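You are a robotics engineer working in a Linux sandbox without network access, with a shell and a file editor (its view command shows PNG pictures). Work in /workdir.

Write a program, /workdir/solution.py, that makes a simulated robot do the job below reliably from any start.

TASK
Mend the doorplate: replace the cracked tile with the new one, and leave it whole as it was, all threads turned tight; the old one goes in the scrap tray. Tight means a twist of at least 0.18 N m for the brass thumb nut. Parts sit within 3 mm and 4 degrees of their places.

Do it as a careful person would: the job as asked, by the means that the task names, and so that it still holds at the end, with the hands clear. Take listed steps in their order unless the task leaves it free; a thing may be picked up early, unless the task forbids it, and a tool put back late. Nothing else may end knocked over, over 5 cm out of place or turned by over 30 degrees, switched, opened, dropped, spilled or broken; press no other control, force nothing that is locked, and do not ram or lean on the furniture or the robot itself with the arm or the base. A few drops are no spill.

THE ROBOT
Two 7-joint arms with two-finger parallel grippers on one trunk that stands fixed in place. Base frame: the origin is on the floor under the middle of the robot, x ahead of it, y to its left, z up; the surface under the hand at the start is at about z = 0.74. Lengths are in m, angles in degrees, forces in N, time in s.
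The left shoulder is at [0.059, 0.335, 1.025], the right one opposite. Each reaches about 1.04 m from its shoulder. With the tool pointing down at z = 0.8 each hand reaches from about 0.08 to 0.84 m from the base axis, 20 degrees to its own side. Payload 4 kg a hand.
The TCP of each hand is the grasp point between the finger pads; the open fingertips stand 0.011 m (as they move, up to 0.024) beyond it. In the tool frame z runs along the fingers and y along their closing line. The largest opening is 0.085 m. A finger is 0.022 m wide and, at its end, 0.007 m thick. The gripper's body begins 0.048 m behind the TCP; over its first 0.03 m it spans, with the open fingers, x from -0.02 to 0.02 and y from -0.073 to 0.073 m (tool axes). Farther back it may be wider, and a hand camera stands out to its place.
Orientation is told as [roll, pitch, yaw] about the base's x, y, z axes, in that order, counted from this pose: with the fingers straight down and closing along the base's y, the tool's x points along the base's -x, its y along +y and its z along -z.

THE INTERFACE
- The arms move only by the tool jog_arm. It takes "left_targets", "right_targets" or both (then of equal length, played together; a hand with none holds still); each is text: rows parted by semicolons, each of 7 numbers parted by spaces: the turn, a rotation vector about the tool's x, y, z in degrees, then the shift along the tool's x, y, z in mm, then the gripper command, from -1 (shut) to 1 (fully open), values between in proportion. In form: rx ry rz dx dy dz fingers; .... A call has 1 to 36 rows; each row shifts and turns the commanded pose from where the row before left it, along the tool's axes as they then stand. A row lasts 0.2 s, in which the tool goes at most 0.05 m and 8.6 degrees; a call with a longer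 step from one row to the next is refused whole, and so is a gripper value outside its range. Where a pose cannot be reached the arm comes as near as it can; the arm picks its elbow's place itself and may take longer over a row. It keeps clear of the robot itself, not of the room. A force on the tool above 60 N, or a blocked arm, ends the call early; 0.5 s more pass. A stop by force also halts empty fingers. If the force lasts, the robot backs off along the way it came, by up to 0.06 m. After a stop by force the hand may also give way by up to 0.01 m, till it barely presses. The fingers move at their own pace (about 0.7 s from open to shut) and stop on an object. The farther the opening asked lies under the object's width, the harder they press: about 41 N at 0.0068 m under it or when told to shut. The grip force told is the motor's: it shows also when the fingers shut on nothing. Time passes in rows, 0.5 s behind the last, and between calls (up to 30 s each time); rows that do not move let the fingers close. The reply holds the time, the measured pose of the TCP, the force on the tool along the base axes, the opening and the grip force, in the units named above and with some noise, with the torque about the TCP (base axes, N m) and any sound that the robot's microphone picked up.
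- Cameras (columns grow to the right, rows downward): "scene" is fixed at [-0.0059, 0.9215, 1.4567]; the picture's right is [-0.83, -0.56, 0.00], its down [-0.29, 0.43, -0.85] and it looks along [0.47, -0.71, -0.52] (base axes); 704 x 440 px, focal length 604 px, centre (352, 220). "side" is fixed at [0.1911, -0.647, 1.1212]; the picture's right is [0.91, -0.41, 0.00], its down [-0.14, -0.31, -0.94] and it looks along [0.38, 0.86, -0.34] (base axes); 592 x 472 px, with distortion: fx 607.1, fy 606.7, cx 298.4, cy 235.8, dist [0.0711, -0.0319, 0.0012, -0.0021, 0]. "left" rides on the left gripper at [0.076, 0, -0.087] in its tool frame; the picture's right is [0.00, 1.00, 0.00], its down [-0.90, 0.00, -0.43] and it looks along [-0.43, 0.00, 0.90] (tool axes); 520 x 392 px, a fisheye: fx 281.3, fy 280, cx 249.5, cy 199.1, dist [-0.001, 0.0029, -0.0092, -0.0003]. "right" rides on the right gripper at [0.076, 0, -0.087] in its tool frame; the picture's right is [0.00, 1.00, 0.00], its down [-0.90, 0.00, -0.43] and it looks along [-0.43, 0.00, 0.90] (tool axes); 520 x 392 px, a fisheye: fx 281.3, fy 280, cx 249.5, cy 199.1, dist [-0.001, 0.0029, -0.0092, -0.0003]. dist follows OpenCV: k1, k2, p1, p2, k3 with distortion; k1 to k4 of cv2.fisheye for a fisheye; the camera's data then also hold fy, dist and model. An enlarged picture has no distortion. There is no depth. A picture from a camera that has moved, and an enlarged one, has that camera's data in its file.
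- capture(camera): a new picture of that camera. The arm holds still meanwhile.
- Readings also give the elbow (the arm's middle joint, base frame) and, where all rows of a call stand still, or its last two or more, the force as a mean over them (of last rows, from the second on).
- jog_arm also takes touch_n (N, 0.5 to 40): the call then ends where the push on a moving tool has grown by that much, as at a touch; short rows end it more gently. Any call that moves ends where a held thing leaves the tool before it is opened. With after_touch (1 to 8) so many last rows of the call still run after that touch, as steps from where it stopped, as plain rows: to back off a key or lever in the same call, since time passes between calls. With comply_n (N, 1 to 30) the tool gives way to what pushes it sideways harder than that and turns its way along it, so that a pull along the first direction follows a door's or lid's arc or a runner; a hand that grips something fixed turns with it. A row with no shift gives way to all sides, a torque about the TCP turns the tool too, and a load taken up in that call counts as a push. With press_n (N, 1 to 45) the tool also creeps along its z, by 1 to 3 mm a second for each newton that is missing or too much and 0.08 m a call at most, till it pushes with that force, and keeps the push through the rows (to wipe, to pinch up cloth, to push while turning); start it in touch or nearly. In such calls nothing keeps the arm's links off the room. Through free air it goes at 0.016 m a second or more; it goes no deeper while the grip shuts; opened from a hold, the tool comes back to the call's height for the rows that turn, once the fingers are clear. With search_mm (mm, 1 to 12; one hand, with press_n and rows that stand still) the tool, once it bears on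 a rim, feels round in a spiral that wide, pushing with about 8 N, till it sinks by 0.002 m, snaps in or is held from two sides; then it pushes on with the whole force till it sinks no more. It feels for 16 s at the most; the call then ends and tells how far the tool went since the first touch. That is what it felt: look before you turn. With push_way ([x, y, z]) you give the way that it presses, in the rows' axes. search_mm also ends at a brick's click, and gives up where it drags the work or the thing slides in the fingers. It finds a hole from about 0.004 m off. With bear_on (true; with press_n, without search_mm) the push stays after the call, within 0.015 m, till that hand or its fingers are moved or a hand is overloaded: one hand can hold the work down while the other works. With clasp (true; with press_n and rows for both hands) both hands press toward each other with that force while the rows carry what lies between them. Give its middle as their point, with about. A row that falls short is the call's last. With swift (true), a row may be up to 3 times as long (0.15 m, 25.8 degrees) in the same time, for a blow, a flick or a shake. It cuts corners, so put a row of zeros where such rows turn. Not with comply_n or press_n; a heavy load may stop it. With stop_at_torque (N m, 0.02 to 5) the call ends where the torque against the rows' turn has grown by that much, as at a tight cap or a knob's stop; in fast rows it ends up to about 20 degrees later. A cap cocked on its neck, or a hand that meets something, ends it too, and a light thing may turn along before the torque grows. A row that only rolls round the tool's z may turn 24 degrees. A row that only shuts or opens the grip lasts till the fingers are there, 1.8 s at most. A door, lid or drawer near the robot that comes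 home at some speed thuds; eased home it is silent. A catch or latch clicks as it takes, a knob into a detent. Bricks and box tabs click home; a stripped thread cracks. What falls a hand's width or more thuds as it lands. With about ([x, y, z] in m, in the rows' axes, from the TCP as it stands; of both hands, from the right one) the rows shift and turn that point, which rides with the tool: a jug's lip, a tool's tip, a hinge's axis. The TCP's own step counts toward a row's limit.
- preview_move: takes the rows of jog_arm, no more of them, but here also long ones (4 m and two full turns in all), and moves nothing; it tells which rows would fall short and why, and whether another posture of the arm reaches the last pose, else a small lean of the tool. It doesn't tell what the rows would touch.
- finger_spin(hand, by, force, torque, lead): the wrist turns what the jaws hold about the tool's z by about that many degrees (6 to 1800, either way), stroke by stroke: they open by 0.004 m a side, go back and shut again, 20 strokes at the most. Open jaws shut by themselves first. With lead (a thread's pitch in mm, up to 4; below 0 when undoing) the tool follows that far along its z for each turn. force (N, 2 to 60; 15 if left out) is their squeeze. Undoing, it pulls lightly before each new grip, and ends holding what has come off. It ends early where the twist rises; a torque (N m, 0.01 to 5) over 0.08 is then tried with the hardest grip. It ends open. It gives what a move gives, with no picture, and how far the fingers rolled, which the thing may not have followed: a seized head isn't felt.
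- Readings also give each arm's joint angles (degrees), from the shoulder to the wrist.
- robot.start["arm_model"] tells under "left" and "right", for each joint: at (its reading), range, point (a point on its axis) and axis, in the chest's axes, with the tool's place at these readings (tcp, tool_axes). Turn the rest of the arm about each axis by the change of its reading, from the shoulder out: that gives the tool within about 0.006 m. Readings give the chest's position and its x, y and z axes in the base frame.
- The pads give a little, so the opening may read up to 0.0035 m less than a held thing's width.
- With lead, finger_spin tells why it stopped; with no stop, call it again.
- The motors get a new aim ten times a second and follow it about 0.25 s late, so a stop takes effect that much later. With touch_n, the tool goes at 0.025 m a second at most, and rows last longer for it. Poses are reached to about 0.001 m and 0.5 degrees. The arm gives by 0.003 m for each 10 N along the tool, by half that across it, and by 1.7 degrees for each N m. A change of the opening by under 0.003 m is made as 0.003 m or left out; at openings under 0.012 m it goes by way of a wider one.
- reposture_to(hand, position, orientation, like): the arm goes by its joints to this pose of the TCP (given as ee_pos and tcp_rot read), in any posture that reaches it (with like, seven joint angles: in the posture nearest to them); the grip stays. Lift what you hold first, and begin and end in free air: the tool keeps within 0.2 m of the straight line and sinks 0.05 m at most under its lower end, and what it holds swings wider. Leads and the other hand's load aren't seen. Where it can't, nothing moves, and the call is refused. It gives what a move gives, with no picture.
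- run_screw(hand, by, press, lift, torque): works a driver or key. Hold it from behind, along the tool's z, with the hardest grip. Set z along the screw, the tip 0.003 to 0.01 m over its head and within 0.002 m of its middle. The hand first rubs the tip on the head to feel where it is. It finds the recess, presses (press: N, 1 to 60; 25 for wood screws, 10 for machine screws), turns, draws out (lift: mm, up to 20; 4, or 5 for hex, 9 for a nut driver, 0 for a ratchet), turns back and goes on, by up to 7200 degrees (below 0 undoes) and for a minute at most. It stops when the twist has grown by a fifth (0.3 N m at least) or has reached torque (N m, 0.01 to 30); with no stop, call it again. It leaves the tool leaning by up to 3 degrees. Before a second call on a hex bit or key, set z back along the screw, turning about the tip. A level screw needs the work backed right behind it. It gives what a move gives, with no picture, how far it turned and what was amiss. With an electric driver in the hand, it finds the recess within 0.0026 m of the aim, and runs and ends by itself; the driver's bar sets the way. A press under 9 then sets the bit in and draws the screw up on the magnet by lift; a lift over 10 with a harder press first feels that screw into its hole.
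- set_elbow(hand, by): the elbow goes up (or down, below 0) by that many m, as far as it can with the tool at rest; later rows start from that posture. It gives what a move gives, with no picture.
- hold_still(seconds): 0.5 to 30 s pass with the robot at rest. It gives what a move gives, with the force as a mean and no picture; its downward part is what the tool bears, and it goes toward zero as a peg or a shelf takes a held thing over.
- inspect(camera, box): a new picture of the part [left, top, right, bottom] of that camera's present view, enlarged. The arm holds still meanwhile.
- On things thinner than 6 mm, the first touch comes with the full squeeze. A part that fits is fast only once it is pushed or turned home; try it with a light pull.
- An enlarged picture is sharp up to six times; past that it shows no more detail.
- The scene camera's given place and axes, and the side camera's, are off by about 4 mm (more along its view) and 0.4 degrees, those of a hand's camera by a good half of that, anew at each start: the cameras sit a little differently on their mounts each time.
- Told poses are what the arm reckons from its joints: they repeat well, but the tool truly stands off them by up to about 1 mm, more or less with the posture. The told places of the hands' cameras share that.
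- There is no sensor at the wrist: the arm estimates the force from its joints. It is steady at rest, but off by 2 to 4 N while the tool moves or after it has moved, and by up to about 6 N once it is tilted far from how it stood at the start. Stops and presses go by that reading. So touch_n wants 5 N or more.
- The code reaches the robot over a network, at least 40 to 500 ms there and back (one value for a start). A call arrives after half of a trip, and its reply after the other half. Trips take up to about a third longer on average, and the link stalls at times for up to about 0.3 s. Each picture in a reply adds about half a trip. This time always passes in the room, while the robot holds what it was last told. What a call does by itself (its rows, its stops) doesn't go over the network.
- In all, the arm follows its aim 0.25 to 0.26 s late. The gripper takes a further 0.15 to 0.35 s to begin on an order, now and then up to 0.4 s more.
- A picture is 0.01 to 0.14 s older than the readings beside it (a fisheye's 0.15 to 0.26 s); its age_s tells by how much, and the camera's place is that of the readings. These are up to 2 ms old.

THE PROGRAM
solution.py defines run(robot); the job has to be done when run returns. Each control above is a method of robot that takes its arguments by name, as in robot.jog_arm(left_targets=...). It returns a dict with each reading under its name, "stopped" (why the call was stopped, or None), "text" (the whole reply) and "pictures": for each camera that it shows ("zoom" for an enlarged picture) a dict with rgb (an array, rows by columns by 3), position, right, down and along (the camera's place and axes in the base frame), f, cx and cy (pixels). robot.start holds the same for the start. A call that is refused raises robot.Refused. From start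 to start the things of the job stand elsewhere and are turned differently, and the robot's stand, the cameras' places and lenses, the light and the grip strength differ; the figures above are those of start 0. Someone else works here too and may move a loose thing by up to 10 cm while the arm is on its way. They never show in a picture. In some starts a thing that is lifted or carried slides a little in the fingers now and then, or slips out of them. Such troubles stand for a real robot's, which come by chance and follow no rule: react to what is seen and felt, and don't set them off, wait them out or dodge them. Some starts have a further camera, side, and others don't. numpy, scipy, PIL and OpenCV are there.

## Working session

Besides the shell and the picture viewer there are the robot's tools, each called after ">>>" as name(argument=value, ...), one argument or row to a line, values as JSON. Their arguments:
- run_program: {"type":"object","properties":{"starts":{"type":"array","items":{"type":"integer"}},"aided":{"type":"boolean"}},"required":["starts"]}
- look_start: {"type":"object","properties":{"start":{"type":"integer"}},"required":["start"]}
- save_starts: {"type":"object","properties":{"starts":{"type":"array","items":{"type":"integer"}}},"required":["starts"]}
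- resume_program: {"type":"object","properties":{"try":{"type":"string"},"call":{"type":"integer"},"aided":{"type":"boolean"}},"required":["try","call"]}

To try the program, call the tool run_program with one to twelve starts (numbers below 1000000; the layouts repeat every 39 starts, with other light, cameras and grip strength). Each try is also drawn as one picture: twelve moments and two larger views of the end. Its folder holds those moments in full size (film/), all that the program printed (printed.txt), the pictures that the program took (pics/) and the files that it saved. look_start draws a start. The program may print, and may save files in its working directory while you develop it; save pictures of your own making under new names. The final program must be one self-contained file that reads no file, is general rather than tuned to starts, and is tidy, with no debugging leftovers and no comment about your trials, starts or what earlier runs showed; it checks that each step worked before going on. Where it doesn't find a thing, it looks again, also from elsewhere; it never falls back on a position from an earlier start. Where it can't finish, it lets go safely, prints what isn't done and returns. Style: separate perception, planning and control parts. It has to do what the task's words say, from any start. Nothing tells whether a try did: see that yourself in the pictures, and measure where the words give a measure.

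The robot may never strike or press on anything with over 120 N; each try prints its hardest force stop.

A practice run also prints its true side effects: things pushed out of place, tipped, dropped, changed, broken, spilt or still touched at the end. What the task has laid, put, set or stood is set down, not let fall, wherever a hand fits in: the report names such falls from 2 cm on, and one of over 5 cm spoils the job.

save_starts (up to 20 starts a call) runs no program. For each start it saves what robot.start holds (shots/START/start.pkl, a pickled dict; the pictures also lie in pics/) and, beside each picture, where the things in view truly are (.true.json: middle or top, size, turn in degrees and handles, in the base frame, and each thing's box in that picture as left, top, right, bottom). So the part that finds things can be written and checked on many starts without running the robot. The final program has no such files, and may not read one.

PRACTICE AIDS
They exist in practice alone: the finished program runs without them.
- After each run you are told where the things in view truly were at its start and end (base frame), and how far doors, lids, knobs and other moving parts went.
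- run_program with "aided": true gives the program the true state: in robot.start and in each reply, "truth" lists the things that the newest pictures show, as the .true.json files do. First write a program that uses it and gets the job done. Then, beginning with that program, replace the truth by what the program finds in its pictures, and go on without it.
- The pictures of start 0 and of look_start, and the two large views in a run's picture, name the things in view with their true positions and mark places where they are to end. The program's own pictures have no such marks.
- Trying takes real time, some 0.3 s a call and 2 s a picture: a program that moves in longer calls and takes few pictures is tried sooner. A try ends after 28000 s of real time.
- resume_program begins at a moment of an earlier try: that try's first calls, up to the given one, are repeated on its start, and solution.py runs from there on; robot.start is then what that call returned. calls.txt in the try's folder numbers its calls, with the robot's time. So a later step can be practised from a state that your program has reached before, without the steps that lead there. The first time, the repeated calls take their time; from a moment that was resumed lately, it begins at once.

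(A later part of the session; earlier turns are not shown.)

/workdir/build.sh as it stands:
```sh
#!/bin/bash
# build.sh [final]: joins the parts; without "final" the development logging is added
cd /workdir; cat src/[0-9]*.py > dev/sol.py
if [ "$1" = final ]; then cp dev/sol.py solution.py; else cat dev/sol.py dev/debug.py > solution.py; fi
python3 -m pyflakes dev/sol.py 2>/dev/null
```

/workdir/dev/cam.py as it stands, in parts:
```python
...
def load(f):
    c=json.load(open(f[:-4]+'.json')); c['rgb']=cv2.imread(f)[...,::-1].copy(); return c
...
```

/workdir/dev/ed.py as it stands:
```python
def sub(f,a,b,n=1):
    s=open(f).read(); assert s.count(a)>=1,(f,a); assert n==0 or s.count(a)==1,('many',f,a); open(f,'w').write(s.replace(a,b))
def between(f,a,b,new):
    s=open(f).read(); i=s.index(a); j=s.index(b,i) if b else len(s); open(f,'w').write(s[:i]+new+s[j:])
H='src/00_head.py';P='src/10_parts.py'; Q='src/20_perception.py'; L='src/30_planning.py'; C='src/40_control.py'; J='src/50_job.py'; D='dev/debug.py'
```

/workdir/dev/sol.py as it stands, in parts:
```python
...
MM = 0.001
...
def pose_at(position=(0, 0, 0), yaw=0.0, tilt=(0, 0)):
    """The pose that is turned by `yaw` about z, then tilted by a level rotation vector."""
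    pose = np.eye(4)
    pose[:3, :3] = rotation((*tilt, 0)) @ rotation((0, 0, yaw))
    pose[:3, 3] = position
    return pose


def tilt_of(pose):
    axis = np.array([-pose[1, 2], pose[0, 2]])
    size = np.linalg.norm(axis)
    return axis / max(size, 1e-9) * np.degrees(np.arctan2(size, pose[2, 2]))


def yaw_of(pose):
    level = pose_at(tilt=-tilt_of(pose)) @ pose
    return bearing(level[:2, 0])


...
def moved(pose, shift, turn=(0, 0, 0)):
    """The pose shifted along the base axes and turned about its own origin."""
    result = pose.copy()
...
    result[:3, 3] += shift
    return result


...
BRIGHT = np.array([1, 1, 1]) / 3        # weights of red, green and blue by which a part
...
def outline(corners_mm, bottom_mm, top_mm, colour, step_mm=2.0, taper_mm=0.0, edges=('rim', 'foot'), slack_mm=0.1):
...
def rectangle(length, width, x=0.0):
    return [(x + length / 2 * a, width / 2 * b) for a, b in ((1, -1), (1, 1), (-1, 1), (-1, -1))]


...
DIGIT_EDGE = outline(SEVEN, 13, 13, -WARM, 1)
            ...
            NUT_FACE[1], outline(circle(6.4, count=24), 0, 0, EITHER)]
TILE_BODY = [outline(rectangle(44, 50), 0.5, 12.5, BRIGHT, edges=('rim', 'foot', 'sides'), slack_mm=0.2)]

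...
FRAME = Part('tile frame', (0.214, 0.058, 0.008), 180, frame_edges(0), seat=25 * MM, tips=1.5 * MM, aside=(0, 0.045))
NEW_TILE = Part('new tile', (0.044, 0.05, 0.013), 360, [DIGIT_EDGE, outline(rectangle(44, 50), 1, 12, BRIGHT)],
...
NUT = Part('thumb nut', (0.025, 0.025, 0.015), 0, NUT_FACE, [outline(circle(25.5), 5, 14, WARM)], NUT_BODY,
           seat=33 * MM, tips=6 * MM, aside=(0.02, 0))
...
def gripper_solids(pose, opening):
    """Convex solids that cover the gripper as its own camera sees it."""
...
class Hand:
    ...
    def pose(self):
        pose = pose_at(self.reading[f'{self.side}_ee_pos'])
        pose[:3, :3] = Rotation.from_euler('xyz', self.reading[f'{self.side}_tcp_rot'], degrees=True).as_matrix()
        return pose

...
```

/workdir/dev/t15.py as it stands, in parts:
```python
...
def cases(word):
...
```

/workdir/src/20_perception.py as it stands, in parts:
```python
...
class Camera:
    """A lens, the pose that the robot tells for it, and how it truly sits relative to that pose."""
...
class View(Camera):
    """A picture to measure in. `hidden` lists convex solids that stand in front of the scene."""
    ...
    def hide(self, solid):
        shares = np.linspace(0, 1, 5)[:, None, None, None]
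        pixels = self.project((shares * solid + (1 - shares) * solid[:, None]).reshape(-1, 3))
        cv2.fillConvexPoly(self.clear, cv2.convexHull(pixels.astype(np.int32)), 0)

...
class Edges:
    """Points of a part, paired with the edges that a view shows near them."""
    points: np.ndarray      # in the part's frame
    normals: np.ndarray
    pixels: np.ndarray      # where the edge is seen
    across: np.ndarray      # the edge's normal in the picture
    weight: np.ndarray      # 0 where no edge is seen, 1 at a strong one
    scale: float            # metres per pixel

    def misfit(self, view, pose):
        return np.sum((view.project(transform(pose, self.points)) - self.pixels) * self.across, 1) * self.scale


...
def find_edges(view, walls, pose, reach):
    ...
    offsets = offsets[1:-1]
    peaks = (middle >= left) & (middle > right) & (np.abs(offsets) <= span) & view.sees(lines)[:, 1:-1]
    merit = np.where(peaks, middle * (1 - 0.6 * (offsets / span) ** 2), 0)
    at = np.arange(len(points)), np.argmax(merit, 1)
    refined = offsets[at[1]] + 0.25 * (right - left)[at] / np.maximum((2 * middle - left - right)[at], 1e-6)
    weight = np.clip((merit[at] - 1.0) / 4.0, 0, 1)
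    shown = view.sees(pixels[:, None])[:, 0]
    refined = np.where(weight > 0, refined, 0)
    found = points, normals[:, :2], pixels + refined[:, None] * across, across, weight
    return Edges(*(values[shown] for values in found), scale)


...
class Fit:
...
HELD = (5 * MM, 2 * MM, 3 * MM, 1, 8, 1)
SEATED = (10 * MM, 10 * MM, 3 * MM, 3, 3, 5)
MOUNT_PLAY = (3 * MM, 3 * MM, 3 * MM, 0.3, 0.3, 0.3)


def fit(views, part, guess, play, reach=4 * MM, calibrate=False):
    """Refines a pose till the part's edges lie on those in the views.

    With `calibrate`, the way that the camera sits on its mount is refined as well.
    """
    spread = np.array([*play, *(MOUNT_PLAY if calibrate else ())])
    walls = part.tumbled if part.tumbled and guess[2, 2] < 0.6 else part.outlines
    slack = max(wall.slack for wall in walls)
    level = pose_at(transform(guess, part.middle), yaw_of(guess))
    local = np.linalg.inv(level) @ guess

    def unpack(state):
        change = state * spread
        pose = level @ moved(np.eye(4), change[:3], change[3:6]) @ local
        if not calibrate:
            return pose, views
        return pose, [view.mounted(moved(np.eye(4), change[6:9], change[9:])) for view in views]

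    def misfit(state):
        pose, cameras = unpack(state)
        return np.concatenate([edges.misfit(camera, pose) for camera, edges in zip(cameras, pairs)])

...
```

```bash
cd /workdir; cp src/20_perception.py /tmp/q_nobloom.py; cat > /tmp/e.py <<'E'
import sys; sys.path.insert(0,'dev')
from ed import *
sub(P,"[DIGIT_EDGE, outline(rectangle(44, 50), 1, 12, BRIGHT)]","[DIGIT_EDGE, TILE_EDGE]")
sub(P,"TILE_BODY = [outline(rectangle(44, 50), 0.5, 12.5,","TILE_EDGE = outline(rectangle(44.2, 50.2), 0.7, 12.3, BRIGHT)\nTILE_BODY = [outline(rectangle(44.2, 50.2), 0.3, 12.7,")
sub(Q,"""    scale: float            # metres per pixel
""","""    fall: np.ndarray        # by what share of its brightness the picture gets darker across the edge
    scale: float            # metres per pixel
""")
sub(Q,"""    found = points, normals[:, :2], pixels + refined[:, None] * across, across, weight
""","""    fall = np.clip(5 * drop[:, 1:-1][at] @ BRIGHT / (profile[:, 1:-1][at] @ BRIGHT + 10), -1, 1)
    found = points, normals[:, :2], pixels + refined[:, None] * across, across, weight, fall
""")
sub(Q,"spread = np.array([*play, *(MOUNT_PLAY if calibrate else ())])","spread = np.array([*play, *(MOUNT_PLAY if calibrate else ()), BLOOM])")
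sub(Q,"change[9:])","change[9:12])")
sub(Q,"np.concatenate([edges.misfit(camera, pose) for camera, edges in zip(cameras, pairs)])","np.concatenate([edges.misfit(camera, pose) + state[-1] * BLOOM * edges.fall\n                               for camera, edges in zip(cameras, pairs)])")
sub(Q,"MOUNT_PLAY = (3 * MM, 3 * MM, 3 * MM, 0.3, 0.3, 0.3)\n","MOUNT_PLAY = (3 * MM, 3 * MM, 3 * MM, 0.3, 0.3, 0.3)\nBLOOM = 0.15 * MM           # how far blur may carry a bright area into a dark one\n")
E
python3 /tmp/e.py; ./build.sh; cat > dev/t16.py <<'E'
from t15 import *
import sys
def handpose(f): return Camera(load(f)).told@np.linalg.inv(Camera(load('/workdir/shots/0/pics/000_right.png')).told)@pose_at((0.5024,-0.2071,1.0413))
for word,part,names in (('tile',NEW_TILE,('new','cracked')),('nut',NUT,('thumb','left','right')),('frame',FRAME,('tile',))):
  C=[x for x in cases(word) if x[-1] in names and not x[0].startswith('016')]
  for bloom in (1e-6,0.1*MM,0.2*MM):
    sol.BLOOM=bloom; R=[]
    for run,c,f,M,p,b,h,nm in C:
        v=View(load(f),M); H=handpose(f)
        for s in gripper_solids(H,part.size[1]): v.hide(s)
        g=pose_at(p[:3,3],yaw_of(p)); g=moved(g,(v.eye-g[:3,3])*(-b*MM)/(v.eye-g[:3,3])[2])
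        o=fit([v],part,g,HELD); t=tilt_of(np.linalg.inv(H)@o.pose)
        R.append([(o.pose[2,3]-g[2,3])*1e3,t[1],o.support])
        if 'start64' in run and part is NEW_TILE and len(sys.argv)>1: print('     ',run,c,np.round(R[-1],2).tolist())
    R=np.array(R); print(word,len(R),'bloom %.2f'%(bloom*1e3),'dz,tilt,support: median',np.round(np.median(R,0),2).tolist(),'std',np.round(R.std(0),2).tolist())
E
cd dev; python3 t16.py v
```

```text
      017_start64 203 [0.12, -0.19, 0.74]
      017_start64 282 [0.94, 1.02, 0.89]
      019_start64 171 [0.38, -0.65, 0.59]
      019_start64 203 [0.04, -0.31, 0.75]
      019_start64 250 [1.57, 0.03, 0.91]
      019_start64 278 [1.37, 1.28, 0.89]
      019_start64 294 [1.63, 1.2, 0.9]
      019_start64 317 [0.73, 0.13, 0.95]
tile 29 bloom 0.00 dz,tilt,support: median [0.21, -0.1, 0.81] std [0.52, 0.48, 0.11]
      017_start64 203 [0.19, -0.18, 0.74]
      017_start64 282 [0.85, -0.05, 0.91]
      019_start64 171 [0.38, -0.65, 0.59]
      019_start64 203 [0.12, -0.28, 0.75]
      019_start64 250 [1.47, 0.02, 0.92]
      019_start64 278 [1.29, 0.03, 0.91]
      019_start64 294 [1.54, -0.09, 0.91]
      019_start64 317 [0.73, 0.13, 0.95]
tile 29 bloom 0.10 dz,tilt,support: median [0.22, -0.11, 0.81] std [0.48, 0.28, 0.11]
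      017_start64 203 [0.19, -0.18, 0.74]
      017_start64 282 [0.84, -0.1, 0.91]
      019_start64 171 [0.38, -0.64, 0.6]
      019_start64 203 [0.13, -0.27, 0.75]
      019_start64 250 [1.45, -0.01, 0.92]
      019_start64 278 [1.28, -0.02, 0.91]
      019_start64 294 [1.53, -0.16, 0.91]
      019_start64 317 [0.73, 0.13, 0.95]
tile 29 bloom 0.20 dz,tilt,support: median [0.22, -0.11, 0.81] std [0.47, 0.28, 0.11]
nut 51 bloom 0.00 dz,tilt,support: median [0.37, 0.1, 0.87] std [0.42, 0.41, 0.07]
nut 51 bloom 0.10 dz,tilt,support: median [0.39, 0.26, 0.88] std [0.46, 0.44, 0.07]
nut 51 bloom 0.20 dz,tilt,support: median [0.39, 0.31, 0.88] std [0.47, 0.48, 0.07]
frame 36 bloom 0.00 dz,tilt,support: median [0.08, -0.3, 0.87] std [0.35, 0.21, 0.09]
frame 36 bloom 0.10 dz,tilt,support: median [0.04, -0.23, 0.87] std [0.33, 0.25, 0.08]
frame 36 bloom 0.20 dz,tilt,support: median [-0.03, -0.23, 0.9] std [0.33, 0.22, 0.06]
```

```bash
cd /workdir && ls && cat build.sh && wc -l src/*.py dev/debug.py && cat dev/ed.py
```

```text
build.sh
dev
list.txt
mont.py
pics
runs
shots
solution.py
src
src_016
src_017
start0
tools_list.py
tools_list2.py
#!/bin/bash
# build.sh [final]: joins the parts; without "final" the development logging is added
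cd /workdir; cat src/[0-9]*.py > dev/sol.py
if [ "$1" = final ]; then cp dev/sol.py solution.py; else cat dev/sol.py dev/debug.py > solution.py; fi
python3 -m pyflakes dev/sol.py 2>/dev/null
  113 src/00_head.py
  179 src/10_parts.py
  382 src/20_perception.py
  209 src/30_planning.py
  266 src/40_control.py
  578 src/50_job.py
   73 dev/debug.py
 1800 total
def sub(f,a,b,n=1):
    s=open(f).read(); assert s.count(a)>=1,(f,a); assert n==0 or s.count(a)==1,('many',f,a); open(f,'w').write(s.replace(a,b))
def between(f,a,b,new):
    s=open(f).read(); i=s.index(a); j=s.index(b,i) if b else len(s); open(f,'w').write(s[:i]+new+s[j:])
H='src/00_head.py';P='src/10_parts.py'; Q='src/20_perception.py'; L='src/30_planning.py'; C='src/40_control.py'; J='src/50_job.py'; D='dev/debug.py'
```

```bash
cd /workdir && cat src/00_head.py src/10*.py
```

```text
"""Mend the doorplate: swap its cracked tile for the new one and screw it together again.

The file has five parts: geometry, the shapes of the parts, perception, planning and control,
followed by the job itself. Lengths are in metres and angles in degrees unless a name says
otherwise. A pose is a 4 x 4 matrix in the base frame.
"""
import copy
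from contextlib import suppress
from dataclasses import dataclass, replace
from functools import cache, partial
from itertools import product

import cv2
import numpy as np
from scipy import fft, ndimage
from scipy.spatial.transform import Rotation

MM = 0.001


class Trouble(Exception):
    """A step cannot be finished."""


class Slipped(Trouble):
    """The part is not in the fingers; `pose` tells where it left them, if it was in them."""

    def __init__(self, message, pose=None):
        super().__init__(message)
        self.pose = pose


class Blocked(Trouble):
    """The hand met something, or could not get where it was sent."""


# ======================================================================================
# Geometry
# ======================================================================================

def rotation(vector):
    return cv2.Rodrigues(np.radians(vector, dtype=float))[0]


def pose_at(position=(0, 0, 0), yaw=0.0, tilt=(0, 0)):
    """The pose that is turned by `yaw` about z, then tilted by a level rotation vector."""
    pose = np.eye(4)
    pose[:3, :3] = rotation((*tilt, 0)) @ rotation((0, 0, yaw))
    pose[:3, 3] = position
    return pose


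def tilt_of(pose):
    axis = np.array([-pose[1, 2], pose[0, 2]])
    size = np.linalg.norm(axis)
    return axis / max(size, 1e-9) * np.degrees(np.arctan2(size, pose[2, 2]))


def yaw_of(pose):
    level = pose_at(tilt=-tilt_of(pose)) @ pose
    return bearing(level[:2, 0])


def bearing(vector):
    return np.degrees(np.arctan2(vector[1], vector[0]))


def heading(angle):
    return np.array([np.cos(np.radians(angle)), np.sin(np.radians(angle))])


def nearest(angle, to, period=360):
    """The angle plus the whole number of periods that brings it nearest to `to`."""
    return angle + period * round((to - angle) / period)


def moved(pose, shift, turn=(0, 0, 0)):
    """The pose shifted along the base axes and turned about its own origin."""
    result = pose.copy()
    result[:3, :3] = rotation(turn) @ pose[:3, :3]
    result[:3, 3] += shift
    return result


def raised(pose, height):
    return moved(pose, (0, 0, height))


def transform(pose, points):
    return np.asarray(points) @ pose[:3, :3].T + pose[:3, 3]


def gap(a, b):
    """The level distance between two poses."""
    return np.linalg.norm(a[:2, 3] - b[:2, 3])


def angle_between(a, b):
    return np.degrees(np.arccos(np.clip((np.sum(a[:3, :3] * b[:3, :3]) - 1) / 2, -1, 1)))


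def differs(a, b, distance=8 * MM, angle=8):
    return np.linalg.norm(a[:3, 3] - b[:3, 3]) > distance or angle_between(a, b) > angle


def leans(pose):
    return pose[2, 2] < np.cos(np.radians(20))


def box(xs, ys, zs):
    return np.array([(x, y, z) for x in xs for y in ys for z in zs])


# ======================================================================================
# Shapes. A part's origin is under its middle, with x along the plate and y up the digits.
# A hand's origin is its TCP, with z up the fingers, y across them and the camera towards -x.
# ======================================================================================

BRIGHT = np.array([1, 1, 1]) / 3        # weights of red, green and blue by which a part
WARM = np.array([1, 0, -1]) / 1.5       # stands out from what lies around it
RED = np.array([1, -1, 0]) / 1.5
EITHER = np.zeros(3)                    # for edges that may be of any contrast

TABLE_Z = 0.74
BACK_TOP = 16 * MM                      # heights over the plate's underside
STUD_TOP = 44 * MM
POCKETS_X = (-49 * MM, 0, 49 * MM)
STUDS_X = (-91 * MM, 91 * MM)
BARS_X = (-24.5 * MM, 24.5 * MM)        # of the frame, between its windows
BAR_WIDTH = 11 * MM
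THREAD_PITCH = 1 * MM
THREAD_TURNS = 6
NUT_FLATS = 45                          # the pads lie well on the knurl at every such turn
TRAY_FLOOR = 4 * MM


@dataclass(eq=False)
class Outline:
    """The upright wall of a polygon: points along it, and normals that point out of the material."""
    points: np.ndarray
    normals: np.ndarray
    bottom: float
    top: float
    colour: np.ndarray
    taper: float            # how far its foot stands back from its top
    edges: tuple            # which of its edges show
    slack: float            # how exactly it follows the part


@dataclass(eq=False)
class Part:
    name: str
    size: tuple             # length, width, height
    symmetry: int           # the turn that leaves its look unchanged; 0 for a round part
    outlines: list          # the outlines by which it is measured
    rough: list = None      # those by which it is found, where they differ
    tumbled: list = None    # those by which it is measured on its side or its back
    seat: float = 0.0       # how high over the plate's underside it belongs
    tips: float = 0.0       # how high over its underside the fingertips hold it; 0 if it is never lifted
    aside: tuple = (0, 0)   # how far along the hand's axes it is held off to bare its seat

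    @property
    def middle(self):
        return np.array([0, 0, self.size[2] / 2])

    def seat_at(self, x):
        return pose_at((x, 0, self.seat))

    def hull(self, pose, margin=0.0):
        x, y, z = np.array(self.size) / 2 + margin
        return transform(pose, box((-x, x), (-y, y), (-z, z)) + self.middle)

    def depth(self, pose, points):
        """How far the deepest of the points lies inside it."""
        inside = np.array(self.size) / 2 - np.abs((points - pose[:3, 3]) @ pose[:3, :3] - self.middle)
        return inside.min(1).max()

    def extent(self, direction):
        """Its size along one of its own directions."""
        x, y, z = np.abs(direction) * self.size
        return (x + y if self.symmetry else np.hypot(x, y)) + z

    def lowest(self, pose):
        return transform(pose, self.middle)[2] - self.extent(pose[2, :3]) / 2

    def tipped(self, pose, tilt):
        """The pose turned about the part's middle by a level rotation vector."""
        return moved(pose @ pose_at(self.middle), 0, (*tilt, 0)) @ pose_at(-self.middle)

    def rest(self, pose):
        """Its pose when it lies on the origin with the same side up as in the given pose."""
        over = nearest(0, np.degrees(np.arccos(np.clip(pose[2, 2], -1, 1))), 90)
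        spin = bearing(pose[2, :2]) * (over == 90)
        turn = pose_at(tilt=(0, -over)) @ pose_at(yaw=-nearest(0, spin, 90) if self.symmetry else -spin)
        return pose_at((0, 0, self.extent(turn[2, :3]) / 2)) @ turn @ pose_at(-self.middle)

    def footing(self, pose):
        """The frame under the part's middle on whatever it lies on."""
        return pose @ np.linalg.inv(self.rest(pose))

    def levelled(self, pose, z):
        """Its pose when it lies flat at height z, with the same side up."""
        footing = self.footing(pose)
        return pose_at([*footing[:2, 3], z], yaw_of(footing)) @ self.rest(pose)


def outline(corners_mm, bottom_mm, top_mm, colour, step_mm=2.0, taper_mm=0.0, edges=('rim', 'foot'), slack_mm=0.1):
    """Samples a polygon whose corners run anticlockwise round material, or clockwise round a hole."""
    corners = np.array(corners_mm, float)
    points, normals = [], []
    for start, end in zip(corners, np.roll(corners, -1, axis=0)):
        length = np.linalg.norm(end - start)
        count = max(1, round(length / step_mm))
        for share in (np.arange(count) + 0.5) / count:
            points.append(start + share * (end - start))
            normals.append(np.array([end[1] - start[1], start[0] - end[0]]) / length)
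    return Outline(np.array(points) * MM, np.array(normals), bottom_mm * MM, top_mm * MM, colour,
                   taper_mm * MM, edges, slack_mm * MM)


def rectangle(length, width, x=0.0):
    return [(x + length / 2 * a, width / 2 * b) for a, b in ((1, -1), (1, 1), (-1, 1), (-1, -1))]


def circle(diameter, x=0.0, count=48):
    return [(x, 0) + diameter / 2 / np.cos(np.pi / count) * heading(360 * k / count) for k in range(count)]


def frame_edges(seat_mm):
    walls = (seat_mm + 0.4, seat_mm + 8, WARM, 3)
    windows = [outline(rectangle(38, 42, x / MM)[::-1], *walls, edges=('rim',)) for x in POCKETS_X]
    return [outline(rectangle(214, 58), *walls), *windows]


ZIGZAG = [(144.9, -48), (128.9, -32), (149.9, -16), (131.3, 0), (149.6, 16), (130.8, 32), (147.2, 48)]
SEVEN = [(-8.2, -16.6), (-2.4, -16.6), (10.5, 14.6), (10.5, 16.5), (-10.65, 16.5), (-10.65, 7.15),
         (-8.6, 7.15), (-7.5, 11.05), (5.5, 11.05)]

BACK_EDGE = outline(ZIGZAG + [(-x, -y) for x, y in ZIGZAG], 0, 16, -BRIGHT, 3)
SPACER_EDGES = [outline(circle(18, x / MM), 25, 25, WARM) for x in STUDS_X]
DIGIT_EDGE = outline(SEVEN, 13, 13, -WARM, 1)
NUT_FACE = [outline(circle(24.1), 15, 15, EITHER), outline(circle(6.4, count=24), 15, 15, EITHER)]
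NUT_BODY = [outline(circle(25.3), 5.2, 14.4, WARM, edges=('rim', 'foot', 'sides'), slack_mm=0.2),
            outline(circle(16), 0, 2.9, EITHER, edges=('foot', 'sides')),
            NUT_FACE[1], outline(circle(6.4, count=24), 0, 0, EITHER)]
TILE_EDGE = outline(rectangle(44.2, 50.2), 0.7, 12.3, BRIGHT)
TILE_BODY = [outline(rectangle(44.2, 50.2), 0.3, 12.7, BRIGHT, edges=('rim', 'foot', 'sides'), slack_mm=0.2)]

PLATE = Part('doorplate', (0.3, 0.096, BACK_TOP), 180, [BACK_EDGE, *frame_edges(25)])
BARE_PLATE = replace(PLATE, outlines=[BACK_EDGE, *SPACER_EDGES])
STUD = Part('stud', (0.008, 0.008, STUD_TOP), 0, [outline(circle(4, count=24), 44, 44, EITHER)])
FRAME = Part('tile frame', (0.214, 0.058, 0.008), 180, frame_edges(0), seat=25 * MM, tips=1.5 * MM, aside=(0, 0.045))
NEW_TILE = Part('new tile', (0.044, 0.05, 0.013), 360, [DIGIT_EDGE, TILE_EDGE],
                tumbled=TILE_BODY, seat=12 * MM, tips=6 * MM)
OLD_TILE = replace(NEW_TILE, name='cracked tile')
OTHER_TILE = replace(NEW_TILE, name='sound tile', tips=0)
DIGIT = replace(NEW_TILE, name='digit', outlines=[DIGIT_EDGE])
NUT = Part('thumb nut', (0.025, 0.025, 0.015), 0, NUT_FACE, [outline(circle(25.5), 5, 14, WARM)], NUT_BODY,
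           seat=33 * MM, tips=6 * MM, aside=(0.02, 0))
TRAY = Part('scrap tray', (0.12, 0.11, 0.024), 180,
            [outline(rectangle(120, 110), 1, 24, RED, 4, taper_mm=2.5, slack_mm=0.8)])

FINGER_WIDTH = 22 * MM
FULL_OPENING = 85 * MM


def finger_reach(opening):
    """How far the fingertips stand beyond the TCP; they swing on links as they shut."""
    return np.sqrt(0.0575 ** 2 - (0.037 - (FULL_OPENING - opening) / 2) ** 2) - 0.033


def gripper_solids(pose, opening):
    """Convex solids that cover the gripper as its own camera sees it."""
    solids = [box((-0.024, 0.024), (-0.075, 0.075), (0.046, 0.08))]
    for side in (-1, 1):
        inner, tip = side * (opening / 2 - 0.0005), -finger_reach(opening) - 0.001
        solids.append(box((-0.012, 0.012), (inner, inner + side * 0.016), (tip, tip + 0.04)))
        solids.append(np.vstack([box((-0.015, 0.015), (inner, inner + side * 0.03), (tip + 0.04,)),
                                 box((-0.021, 0.021), (side * 0.012, side * 0.08), (0.05,))]))
    return [transform(pose, solid) for solid in solids]


@cache
def gripper_points(opening):
    """The corners of the fingers, the body, the camera and the wrist: what could run into something."""
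    fingers = [box((-0.011, 0, 0.011), np.outer((-1, 1), (opening / 2, opening / 2 + thickness)).ravel(),
                   (up - finger_reach(opening),)) for up, thickness in ((0, 0.007), (0.02, 0.012))]
    return np.vstack([*fingers, box((-0.02, 0.02), (-0.073, -0.035, 0, 0.035, 0.073), (0.048,)),
                      box((-0.1, -0.06), (-0.025, 0, 0.025), (0.07, 0.11)),
                      box((-0.045, 0.045), (-0.045, 0, 0.045), (0.11, 0.17, 0.23))])
```

```bash
cd /workdir && cat src/20*.py
```

```text
# ======================================================================================
# Perception
# ======================================================================================

class Camera:
    """A lens, the pose that the robot tells for it, and how it truly sits relative to that pose."""

    def __init__(self, picture, mount=np.eye(4)):
        self.picture = picture
        self.told = np.eye(4)
        self.told[:3] = np.column_stack([picture[key] for key in ('right', 'down', 'along', 'position')])
        self.mount = mount

    @property
    def eye(self):
        return (self.told @ self.mount)[:3, 3]

    def mounted(self, mount):
        other = copy.copy(self)
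        other.mount = mount
        return other

    def project(self, points):
        """Pixel coordinates of points; those that the lens cannot see land far outside the picture."""
        pose = self.told @ self.mount
        x, y, z = np.moveaxis((points - pose[:3, 3]) @ pose[:3, :3], -1, 0)
        lens, dist = self.picture.get('model'), self.picture.get('dist')
        if lens == 'fisheye':
            radius = np.maximum(np.hypot(x, y), 1e-9)
            angle = np.arctan2(radius, z)
            scale = angle * np.polyval([*dist[::-1], 1], np.minimum(angle, 1.2) ** 2) / radius
            a, b = x * scale, y * scale
        else:
            a, b = x / np.maximum(z, 0.01), y / np.maximum(z, 0.01)
            if dist is not None:
                k1, k2, p1, p2, k3 = dist
                square = np.minimum(a * a + b * b, 0.8)
                scale = np.polyval([k3, k2, k1, 1], square)
                a, b = (a * scale + 2 * p1 * a * b + p2 * (square + 2 * a * a),
                        b * scale + 2 * p2 * a * b + p1 * (square + 2 * b * b))
        f = self.picture['f']
        pixels = np.stack([f * a + self.picture['cx'], self.picture.get('fy', f) * b + self.picture['cy']], -1)
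        return np.clip(pixels, -20000, 20000)

    def pixel_size(self, point):
        return np.linalg.norm(point - self.eye) / self.picture['f']

    def box_around(self, points):
        """The part of the picture that holds the points: left, top, right, bottom."""
        pixels = self.project(points)
        size = np.array(self.picture['rgb'].shape[1::-1])
        low, high = np.clip(pixels.min(0), 0, size), np.clip(pixels.max(0), 0, size)
        half = np.maximum((high - low) / 2, 35)
        middle = np.clip((low + high) / 2, half, size - half)
        return [int(value) for value in (*(middle - half), *(middle + half))]


class View(Camera):
    """A picture to measure in. `hidden` lists convex solids that stand in front of the scene."""

    def __init__(self, picture, mount=np.eye(4), hidden=()):
        super().__init__(picture, mount)
        self.rgb = picture['rgb'].astype(np.float32)
        self.clear = np.zeros(self.rgb.shape[:2], np.uint8)
        self.clear[3:-3, 3:-3] = 1
        for solid in hidden:
            self.hide(solid)

    def hide(self, solid):
        shares = np.linspace(0, 1, 5)[:, None, None, None]
        pixels = self.project((shares * solid + (1 - shares) * solid[:, None]).reshape(-1, 3))
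        cv2.fillConvexPoly(self.clear, cv2.convexHull(pixels.astype(np.int32)), 0)

    @staticmethod
    def sample(image, pixels):
        return cv2.remap(image, pixels.astype(np.float32), None, cv2.INTER_LINEAR, borderMode=cv2.BORDER_REPLICATE)

    def sees(self, pixels):
        return self.sample(self.clear, pixels) > 0

    def from_above(self, grid, z):
        """The picture laid out on a level grid at height z, and the cells that it shows."""
        blur = 0.4 * grid.cell / self.pixel_size(np.array([*grid.centre, z]))
        pixels = self.project(np.dstack([grid.xy, np.full(grid.xy.shape[:2], z)]))
        return self.sample(cv2.GaussianBlur(self.rgb, (0, 0), max(blur, 0.3)), pixels), self.sees(pixels)


class Grid:
    """Square cells over a level area; the first index runs along x, the second along y."""

    def __init__(self, centre, reach, cell):
        self.centre, self.cell = np.array(centre[:2]), cell
        self.count = fft.next_fast_len(int(2 * reach / cell) + 1)
        steps = (np.arange(self.count) - self.count // 2) * cell
        self.xy = self.centre + np.stack(np.meshgrid(steps, steps, indexing='ij'), -1)

    def distance_from(self, part, pose):
        """How far each cell is from the part's footprint."""
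        beyond = np.abs((self.xy - pose[:2, 3]) @ pose[:2, :2]) - np.array(part.size[:2]) / 2
        return np.linalg.norm(np.maximum(beyond, 0), axis=-1)


def silhouette_field(view, grid, z, wall):
    """Edge directions, as complex numbers that point into the material, where such a wall would show them.

    A wall that faces the camera ends at its foot, any other at its top.
    """
    to_eye = (view.eye[:2] - grid.xy) @ np.array([1, 1j])
    field = np.zeros(to_eye.shape, np.complex64)
    for height, side in ((wall.top, 1), (wall.bottom, -1)):
        image, seen = view.from_above(grid, z + height)
        dx, dy = np.gradient(cv2.GaussianBlur(image @ wall.colour, (0, 0), 1.0))
        slope = (dx + 1j * dy) * ndimage.binary_erosion(seen, iterations=2)
        field += slope / (np.abs(slope) + 3.0) * (side * (slope * to_eye.conj()).real > 0)
    return field


def match(view, part, centre, reach, count=3):
    """Rough level poses of the part within `reach` of `centre`, by its edges; the likeliest first."""
    length = max(part.size)
    grid = Grid(centre, reach + length / 2, np.clip(length / 35, 1 * MM, 2.5 * MM))
    walls, groups = part.rough or part.outlines, {}
    for wall in walls:
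        groups.setdefault((wall.bottom, wall.top, *wall.colour), []).append(wall)
    spectra = [fft.fft2(silhouette_field(view, grid, centre[2], group[0])) for group in groups.values()]
    best = np.full((grid.count, grid.count), -1.0, np.float32)
    best_yaw = np.zeros_like(best)
    for yaw in np.arange(0, max(part.symmetry, 1), np.degrees(5 * grid.cell / length)):
        turn = np.exp(1j * np.radians(yaw))
        total = 0
        for group, spectrum in zip(groups.values(), spectra):
            points = np.vstack([wall.points for wall in group]) @ np.array([1, 1j]) * turn / grid.cell
            inward = -np.vstack([wall.normals for wall in group]) @ np.array([1, 1j]) * turn
            template = np.zeros(best.shape, np.complex64)
            np.add.at(template, (np.round(points.real).astype(int), np.round(points.imag).astype(int)), inward)
            total = total + spectrum * fft.fft2(template).conj()
        score = fft.ifft2(total).real / sum(len(wall.points) for wall in walls)
        best_yaw[score > best] = yaw
        best = np.maximum(best, score)
    best[np.linalg.norm(grid.xy - grid.centre, axis=-1) > reach] = -1
    found = []
    for _ in range(count):
        peak = np.unravel_index(np.argmax(best), best.shape)
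        if best[peak] > 0.1:
            found.append((best[peak], pose_at([*grid.xy[peak], centre[2]], best_yaw[peak])))
        best[np.linalg.norm(grid.xy - grid.xy[peak], axis=-1) < min(part.size[:2]) / 2] = -1
    return found


@dataclass
class Edges:
    """Points of a part, paired with the edges that a view shows near them."""
    points: np.ndarray      # in the part's frame
    normals: np.ndarray
    pixels: np.ndarray      # where the edge is seen
    across: np.ndarray      # the edge's normal in the picture
    weight: np.ndarray      # 0 where no edge is seen, 1 at a strong one
    fall: np.ndarray        # by what share of its brightness the picture gets darker across the edge
    scale: float            # metres per pixel

    def misfit(self, view, pose):
        return np.sum((view.project(transform(pose, self.points)) - self.pixels) * self.across, 1) * self.scale


def silhouette(wall, eye):
    """Yields the stretches of a wall that outline it for this eye: points, ways along and ways out of the material."""
    if wall.top == wall.bottom and (eye[2] > wall.top) != (wall.top > 0):
        return
    up = np.array([0, 0, 1])
    points, normals = (np.pad(values, ((0, 0), (0, 1))) for values in (wall.points, wall.normals))
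    tangents = np.cross(up, normals)
    facing = np.sum((eye - points) * normals, 1) > 0
    if 'rim' in wall.edges:
        rim = facing != (eye[2] > wall.top)
        yield points[rim] + wall.top * up, tangents[rim], normals[rim] + up
    if 'foot' in wall.edges:
        foot = facing != (eye[2] < wall.bottom)
        yield points[foot] - wall.taper * normals[foot] + wall.bottom * up, tangents[foot], normals[foot] - up
    if 'sides' in wall.edges and abs(eye[2]) < 1.5 * np.linalg.norm(eye[:2]):
        heights = np.arange(wall.bottom + 1 * MM, wall.top - 0.5 * MM, 1 * MM)[:, None]
        for k in np.flatnonzero(facing != np.roll(facing, 1)):
            ways = np.tile([up, (normals[k] + normals[k - 1]) / 2], (len(heights), 1, 1))
            yield (points[k] + points[k - 1]) / 2 + heights * up, ways[:, 0], ways[:, 1]


def find_edges(view, walls, pose, reach):
    """Looks up to `reach` to both sides of the walls' silhouette for an edge of the right contrast."""
    eye = transform(np.linalg.inv(pose), view.eye)
    stretches = [(*stretch, np.tile(wall.colour, (len(stretch[0]), 1)))
                 for wall in walls for stretch in silhouette(wall, eye)]
    if not stretches:
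        raise Trouble('a camera looks at a part from behind')
    points, tangents, normals, colours = map(np.vstack, zip(*stretches))
    pixels, along, outward = (view.project(transform(pose, points + 0.1 * MM * way)) for way in (0, tangents, normals))
    along = (along - pixels) / (np.linalg.norm(along - pixels, axis=1, keepdims=True) + 1e-9)
    across = np.column_stack([-along[:, 1], along[:, 0]])
    across *= np.sign(np.sum(across * (outward - pixels), 1, keepdims=True))

    scale = view.pixel_size(pose[:3, 3])
    span = max(reach / scale, 1.5)
    offsets = np.arange(-np.ceil(span) - 4, np.ceil(span) + 4.1, 0.5)
    lines = pixels[:, None] + offsets[:, None] * across[:, None]
    profile = np.mean([view.sample(view.rgb, lines + k * along[:, None]) for k in (-1.5, -0.5, 0.5, 1.5)], axis=0)
    drop = -2 * ndimage.gaussian_filter1d(profile, 2.0, axis=1, order=1)
    strength = np.where(colours.any(1)[:, None], np.einsum('nkc,nc->nk', drop, colours),
                        np.linalg.norm(drop, axis=2) / np.sqrt(3))
    left, middle, right = strength[:, :-2], strength[:, 1:-1], strength[:, 2:]
    offsets = offsets[1:-1]
    peaks = (middle >= left) & (middle > right) & (np.abs(offsets) <= span) & view.sees(lines)[:, 1:-1]
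    merit = np.where(peaks, middle * (1 - 0.6 * (offsets / span) ** 2), 0)
    at = np.arange(len(points)), np.argmax(merit, 1)
    refined = offsets[at[1]] + 0.25 * (right - left)[at] / np.maximum((2 * middle - left - right)[at], 1e-6)
    weight = np.clip((merit[at] - 1.0) / 4.0, 0, 1)
    shown = view.sees(pixels[:, None])[:, 0]
    refined = np.where(weight > 0, refined, 0)
    fall = np.clip(5 * drop[:, 1:-1][at] @ BRIGHT / (profile[:, 1:-1][at] @ BRIGHT + 10), -1, 1)
    found = points, normals[:, :2], pixels + refined[:, None] * across, across, weight, fall
    return Edges(*(values[shown] for values in found), scale)


@dataclass
class Fit:
    pose: np.ndarray
    support: float          # the share of the edges in view, lengthways and crossways, that the pictures confirm
    mount: np.ndarray


SURE, LIKELY = 0.55, 0.4    # the support that tells a part from other things, and that places a part known to be there


# How far a guess may be off along, and about, its level x and y and the vertical.
KNOWN = (2 * MM, 2 * MM, 0.7 * MM, 0.15, 0.15, 2)
LYING = (10 * MM, 10 * MM, 1 * MM, 0.3, 0.3, 10)
TUMBLED = (10 * MM, 10 * MM, 1 * MM, 0.3, 0.3, 20)
LOOSE = (10 * MM, 10 * MM, 10 * MM, 15, 15, 15)
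HELD = (5 * MM, 2 * MM, 3 * MM, 1, 8, 1)
SEATED = (10 * MM, 10 * MM, 3 * MM, 3, 3, 5)
MOUNT_PLAY = (3 * MM, 3 * MM, 3 * MM, 0.3, 0.3, 0.3)
BLOOM = 0.15 * MM           # how far blur may carry a bright area into a dark one


def fit(views, part, guess, play, reach=4 * MM, calibrate=False):
    """Refines a pose till the part's edges lie on those in the views.

    With `calibrate`, the way that the camera sits on its mount is refined as well.
    """
    spread = np.array([*play, *(MOUNT_PLAY if calibrate else ()), BLOOM])
    walls = part.tumbled if part.tumbled and guess[2, 2] < 0.6 else part.outlines
    slack = max(wall.slack for wall in walls)
    level = pose_at(transform(guess, part.middle), yaw_of(guess))
    local = np.linalg.inv(level) @ guess

    def unpack(state):
        change = state * spread
        pose = level @ moved(np.eye(4), change[:3], change[3:6]) @ local
        if not calibrate:
            return pose, views
        return pose, [view.mounted(moved(np.eye(4), change[6:9], change[9:12])) for view in views]

    def misfit(state):
        pose, cameras = unpack(state)
        return np.concatenate([edges.misfit(camera, pose) + state[-1] * BLOOM * edges.fall
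                               for camera, edges in zip(cameras, pairs)])

    state = np.zeros(len(spread))
    for search in reach * np.array([1, 0.7, 0.45, 0.3, 0.2, 0.2]):
        pose, cameras = unpack(state)
        pairs = [find_edges(camera, walls, pose, max(search, 0.5 * MM + slack)) for camera in cameras]
        strength = np.concatenate([edges.weight for edges in pairs])
        noise = np.concatenate([np.full(len(edges.weight), np.hypot(slack, 0.3 * edges.scale)) for edges in pairs])
        for _ in range(4):
            residual = misfit(state)
            slopes = np.column_stack([misfit(state + 1e-3 * unit) - residual for unit in np.eye(len(state))]) / 1e-3
            weight = strength / (1 + (residual / np.maximum(search / 4, noise)) ** 2) ** 2 / noise ** 2 / 8
            state = state - np.linalg.solve(slopes.T @ (slopes * weight[:, None]) + np.eye(len(state)),
                                            slopes.T @ (weight * residual) + state)
    confirmed = strength * (np.abs(misfit(state)) < 3 * noise)
    facing = np.vstack([edges.normals for edges in pairs]) ** 2
    too_few = max(8, 0.07 * len(views) * sum(len(wall.points) for wall in walls))
    pose, cameras = unpack(state)
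    return Fit(pose, np.sqrt(np.prod(confirmed @ facing / np.maximum(facing.sum(0), too_few))), cameras[0].mount)


def turned_like(part, pose, guess):
    """Of the poses in which the part looks the same, the one that is turned most like the guess."""
    turn = yaw_of(np.linalg.inv(pose) @ guess)
    return pose @ pose_at(yaw=nearest(0, turn, part.symmetry) if part.symmetry else turn)


def laid(view, part, pose, tilt, z):
    """The pose tipped, and slid along the line of sight till the part's lowest point is at height z."""
    pose = part.tipped(pose, tilt)
    sight = view.eye - transform(pose, part.middle)
    return moved(pose, sight * (z - part.lowest(pose)) / sight[2])


def tumbles(view, part, pose):
    """The other ways in which a part may have come to lie where it seems to lie upright."""
    ways = [(35, axis) for axis in range(0, 360, 90)]
    if part.tumbled:
        ways += [(90, axis) for axis in range(0, 360, 90 if part.symmetry else 30)] + [(180, 0)]
    return [laid(view, part, pose, angle * heading(yaw_of(pose) + axis), pose[2, 3]) for angle, axis in ways]


def has_right_face(view, part, pose):
    """Tells the tiles apart by the brown chip where the cracks meet, and their blank backs from their faces."""
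    def warmth(x, y, z, size):
        steps = np.linspace(-size, size, 15)
        pixels = view.project(transform(pose, box(x + steps, y + steps, (z,)) * MM))
        return view.sample(view.rgb, pixels[None]) @ WARM

    if part not in (NEW_TILE, OLD_TILE) or abs(pose[2, 2]) < 0.6:
        return True
    if pose[2, 2] < 0:
        return np.ptp(np.percentile(warmth(0, 0, 0, 17), (3, 60))) < 10
    return (np.median(warmth(0, 0, 13, 2)) - np.median(warmth(-12, -5, 13, 2)) > 10) == (part is OLD_TILE)


def measure(view, part, guess, play=None, reach=15 * MM, least=SURE):
    """The pose of the part within `reach` of the guess, or None if the view does not show it there.

    With no `play` given, a part that can be lifted may have fallen over or come to lie on something. It counts
    as lying level at the guessed height unless another pose fits clearly better.
    """
    def attempt(start, freedom):
        found = fit([view], part, start, freedom)
        return found if has_right_face(view, part, found.pose) else replace(found, support=0)

    best = attempt(guess, play or LYING)
    if best.support < 0.85:
        footing = part.footing(guess)
        starts = [pose for _, pose in match(view, part, footing[:3, 3], reach, 2)]
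        if part.tips and not play:
            starts += [guess] + [fit([view], part, start, TUMBLED, 7 * MM).pose
                                 for start in tumbles(view, part, (*starts, footing)[0])]
            other = max((attempt(start, LOOSE) for start in starts), key=lambda found: found.support)
            level = attempt(laid(view, part, other.pose, -tilt_of(part.footing(other.pose)), footing[2, 3]), LYING)
            others = [level if level.support > other.support - 0.08 else other]
        else:
            others = [attempt(turned_like(part, start, guess), play or LYING) for start in starts]
        best = max((best, *others), key=lambda found: found.support + 0.05 * (found is best))
    return turned_like(part, best.pose, guess) if best.support > least else None


def find_stud(view, guess):
    """The stud's pose by its tip; the guess where the view does not show that."""
    found = fit([view], STUD, guess, (1 * MM, 1 * MM, 0.01 * MM, 0.01, 0.01, 0.01), 1.5 * MM)
    return found.pose if found.support > SURE else guess


def find_seven(views, plate):
    """The plate's pose with y up its digits, and the x of the pocket that holds the seven."""
    choices = [(plate @ pose_at(yaw=turn), x) for turn in (0, 180) for x in POCKETS_X]
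    scores = [fit(views, DIGIT, pose @ DIGIT.seat_at(x), KNOWN, 2 * MM).support for pose, x in choices]
    if max(scores) < 1.4 * sorted(scores)[-2]:
        raise Trouble('the digits of the doorplate cannot be read')
    return choices[int(np.argmax(scores))]


def bare_table(view, grid, plate):
    """The cells that show plain table joined to that around the plate, and the cells that the view shows at all.

    Things and the table's rim have sharp edges, which shadows and patches of sun have not.
    """
    image, seen = view.from_above(grid, plate[2, 3])
    tone = np.log(image + 10)
    fine, coarse = (np.linalg.norm(np.gradient(cv2.GaussianBlur(tone, (0, 0), blur), axis=(0, 1)), axis=0).max(-1)
                    for blur in (0.7, 2.0))
    distance = grid.distance_from(PLATE, plate)
    around = seen & (distance > 0.02) & (distance < 0.08)
    if not around.any():
        return around, around
    grain = 0.004 + 1.3 * np.percentile(fine[seen], 30)
    tint = tone - np.median(tone[around], axis=0)
    plain = seen & (fine - 1.5 * coarse < grain) & (coarse < 0.07)
    plain = ndimage.binary_erosion(plain, iterations=3) & (np.abs(tint @ WARM) < 0.23) & (tint[..., 1] > -0.9)
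    regions, _ = ndimage.label(plain)
    joined = np.isin(regions, regions[around & plain])
    seen = ndimage.binary_erosion(seen, iterations=3)
    return ndimage.binary_dilation(joined, iterations=3) & seen, seen
```

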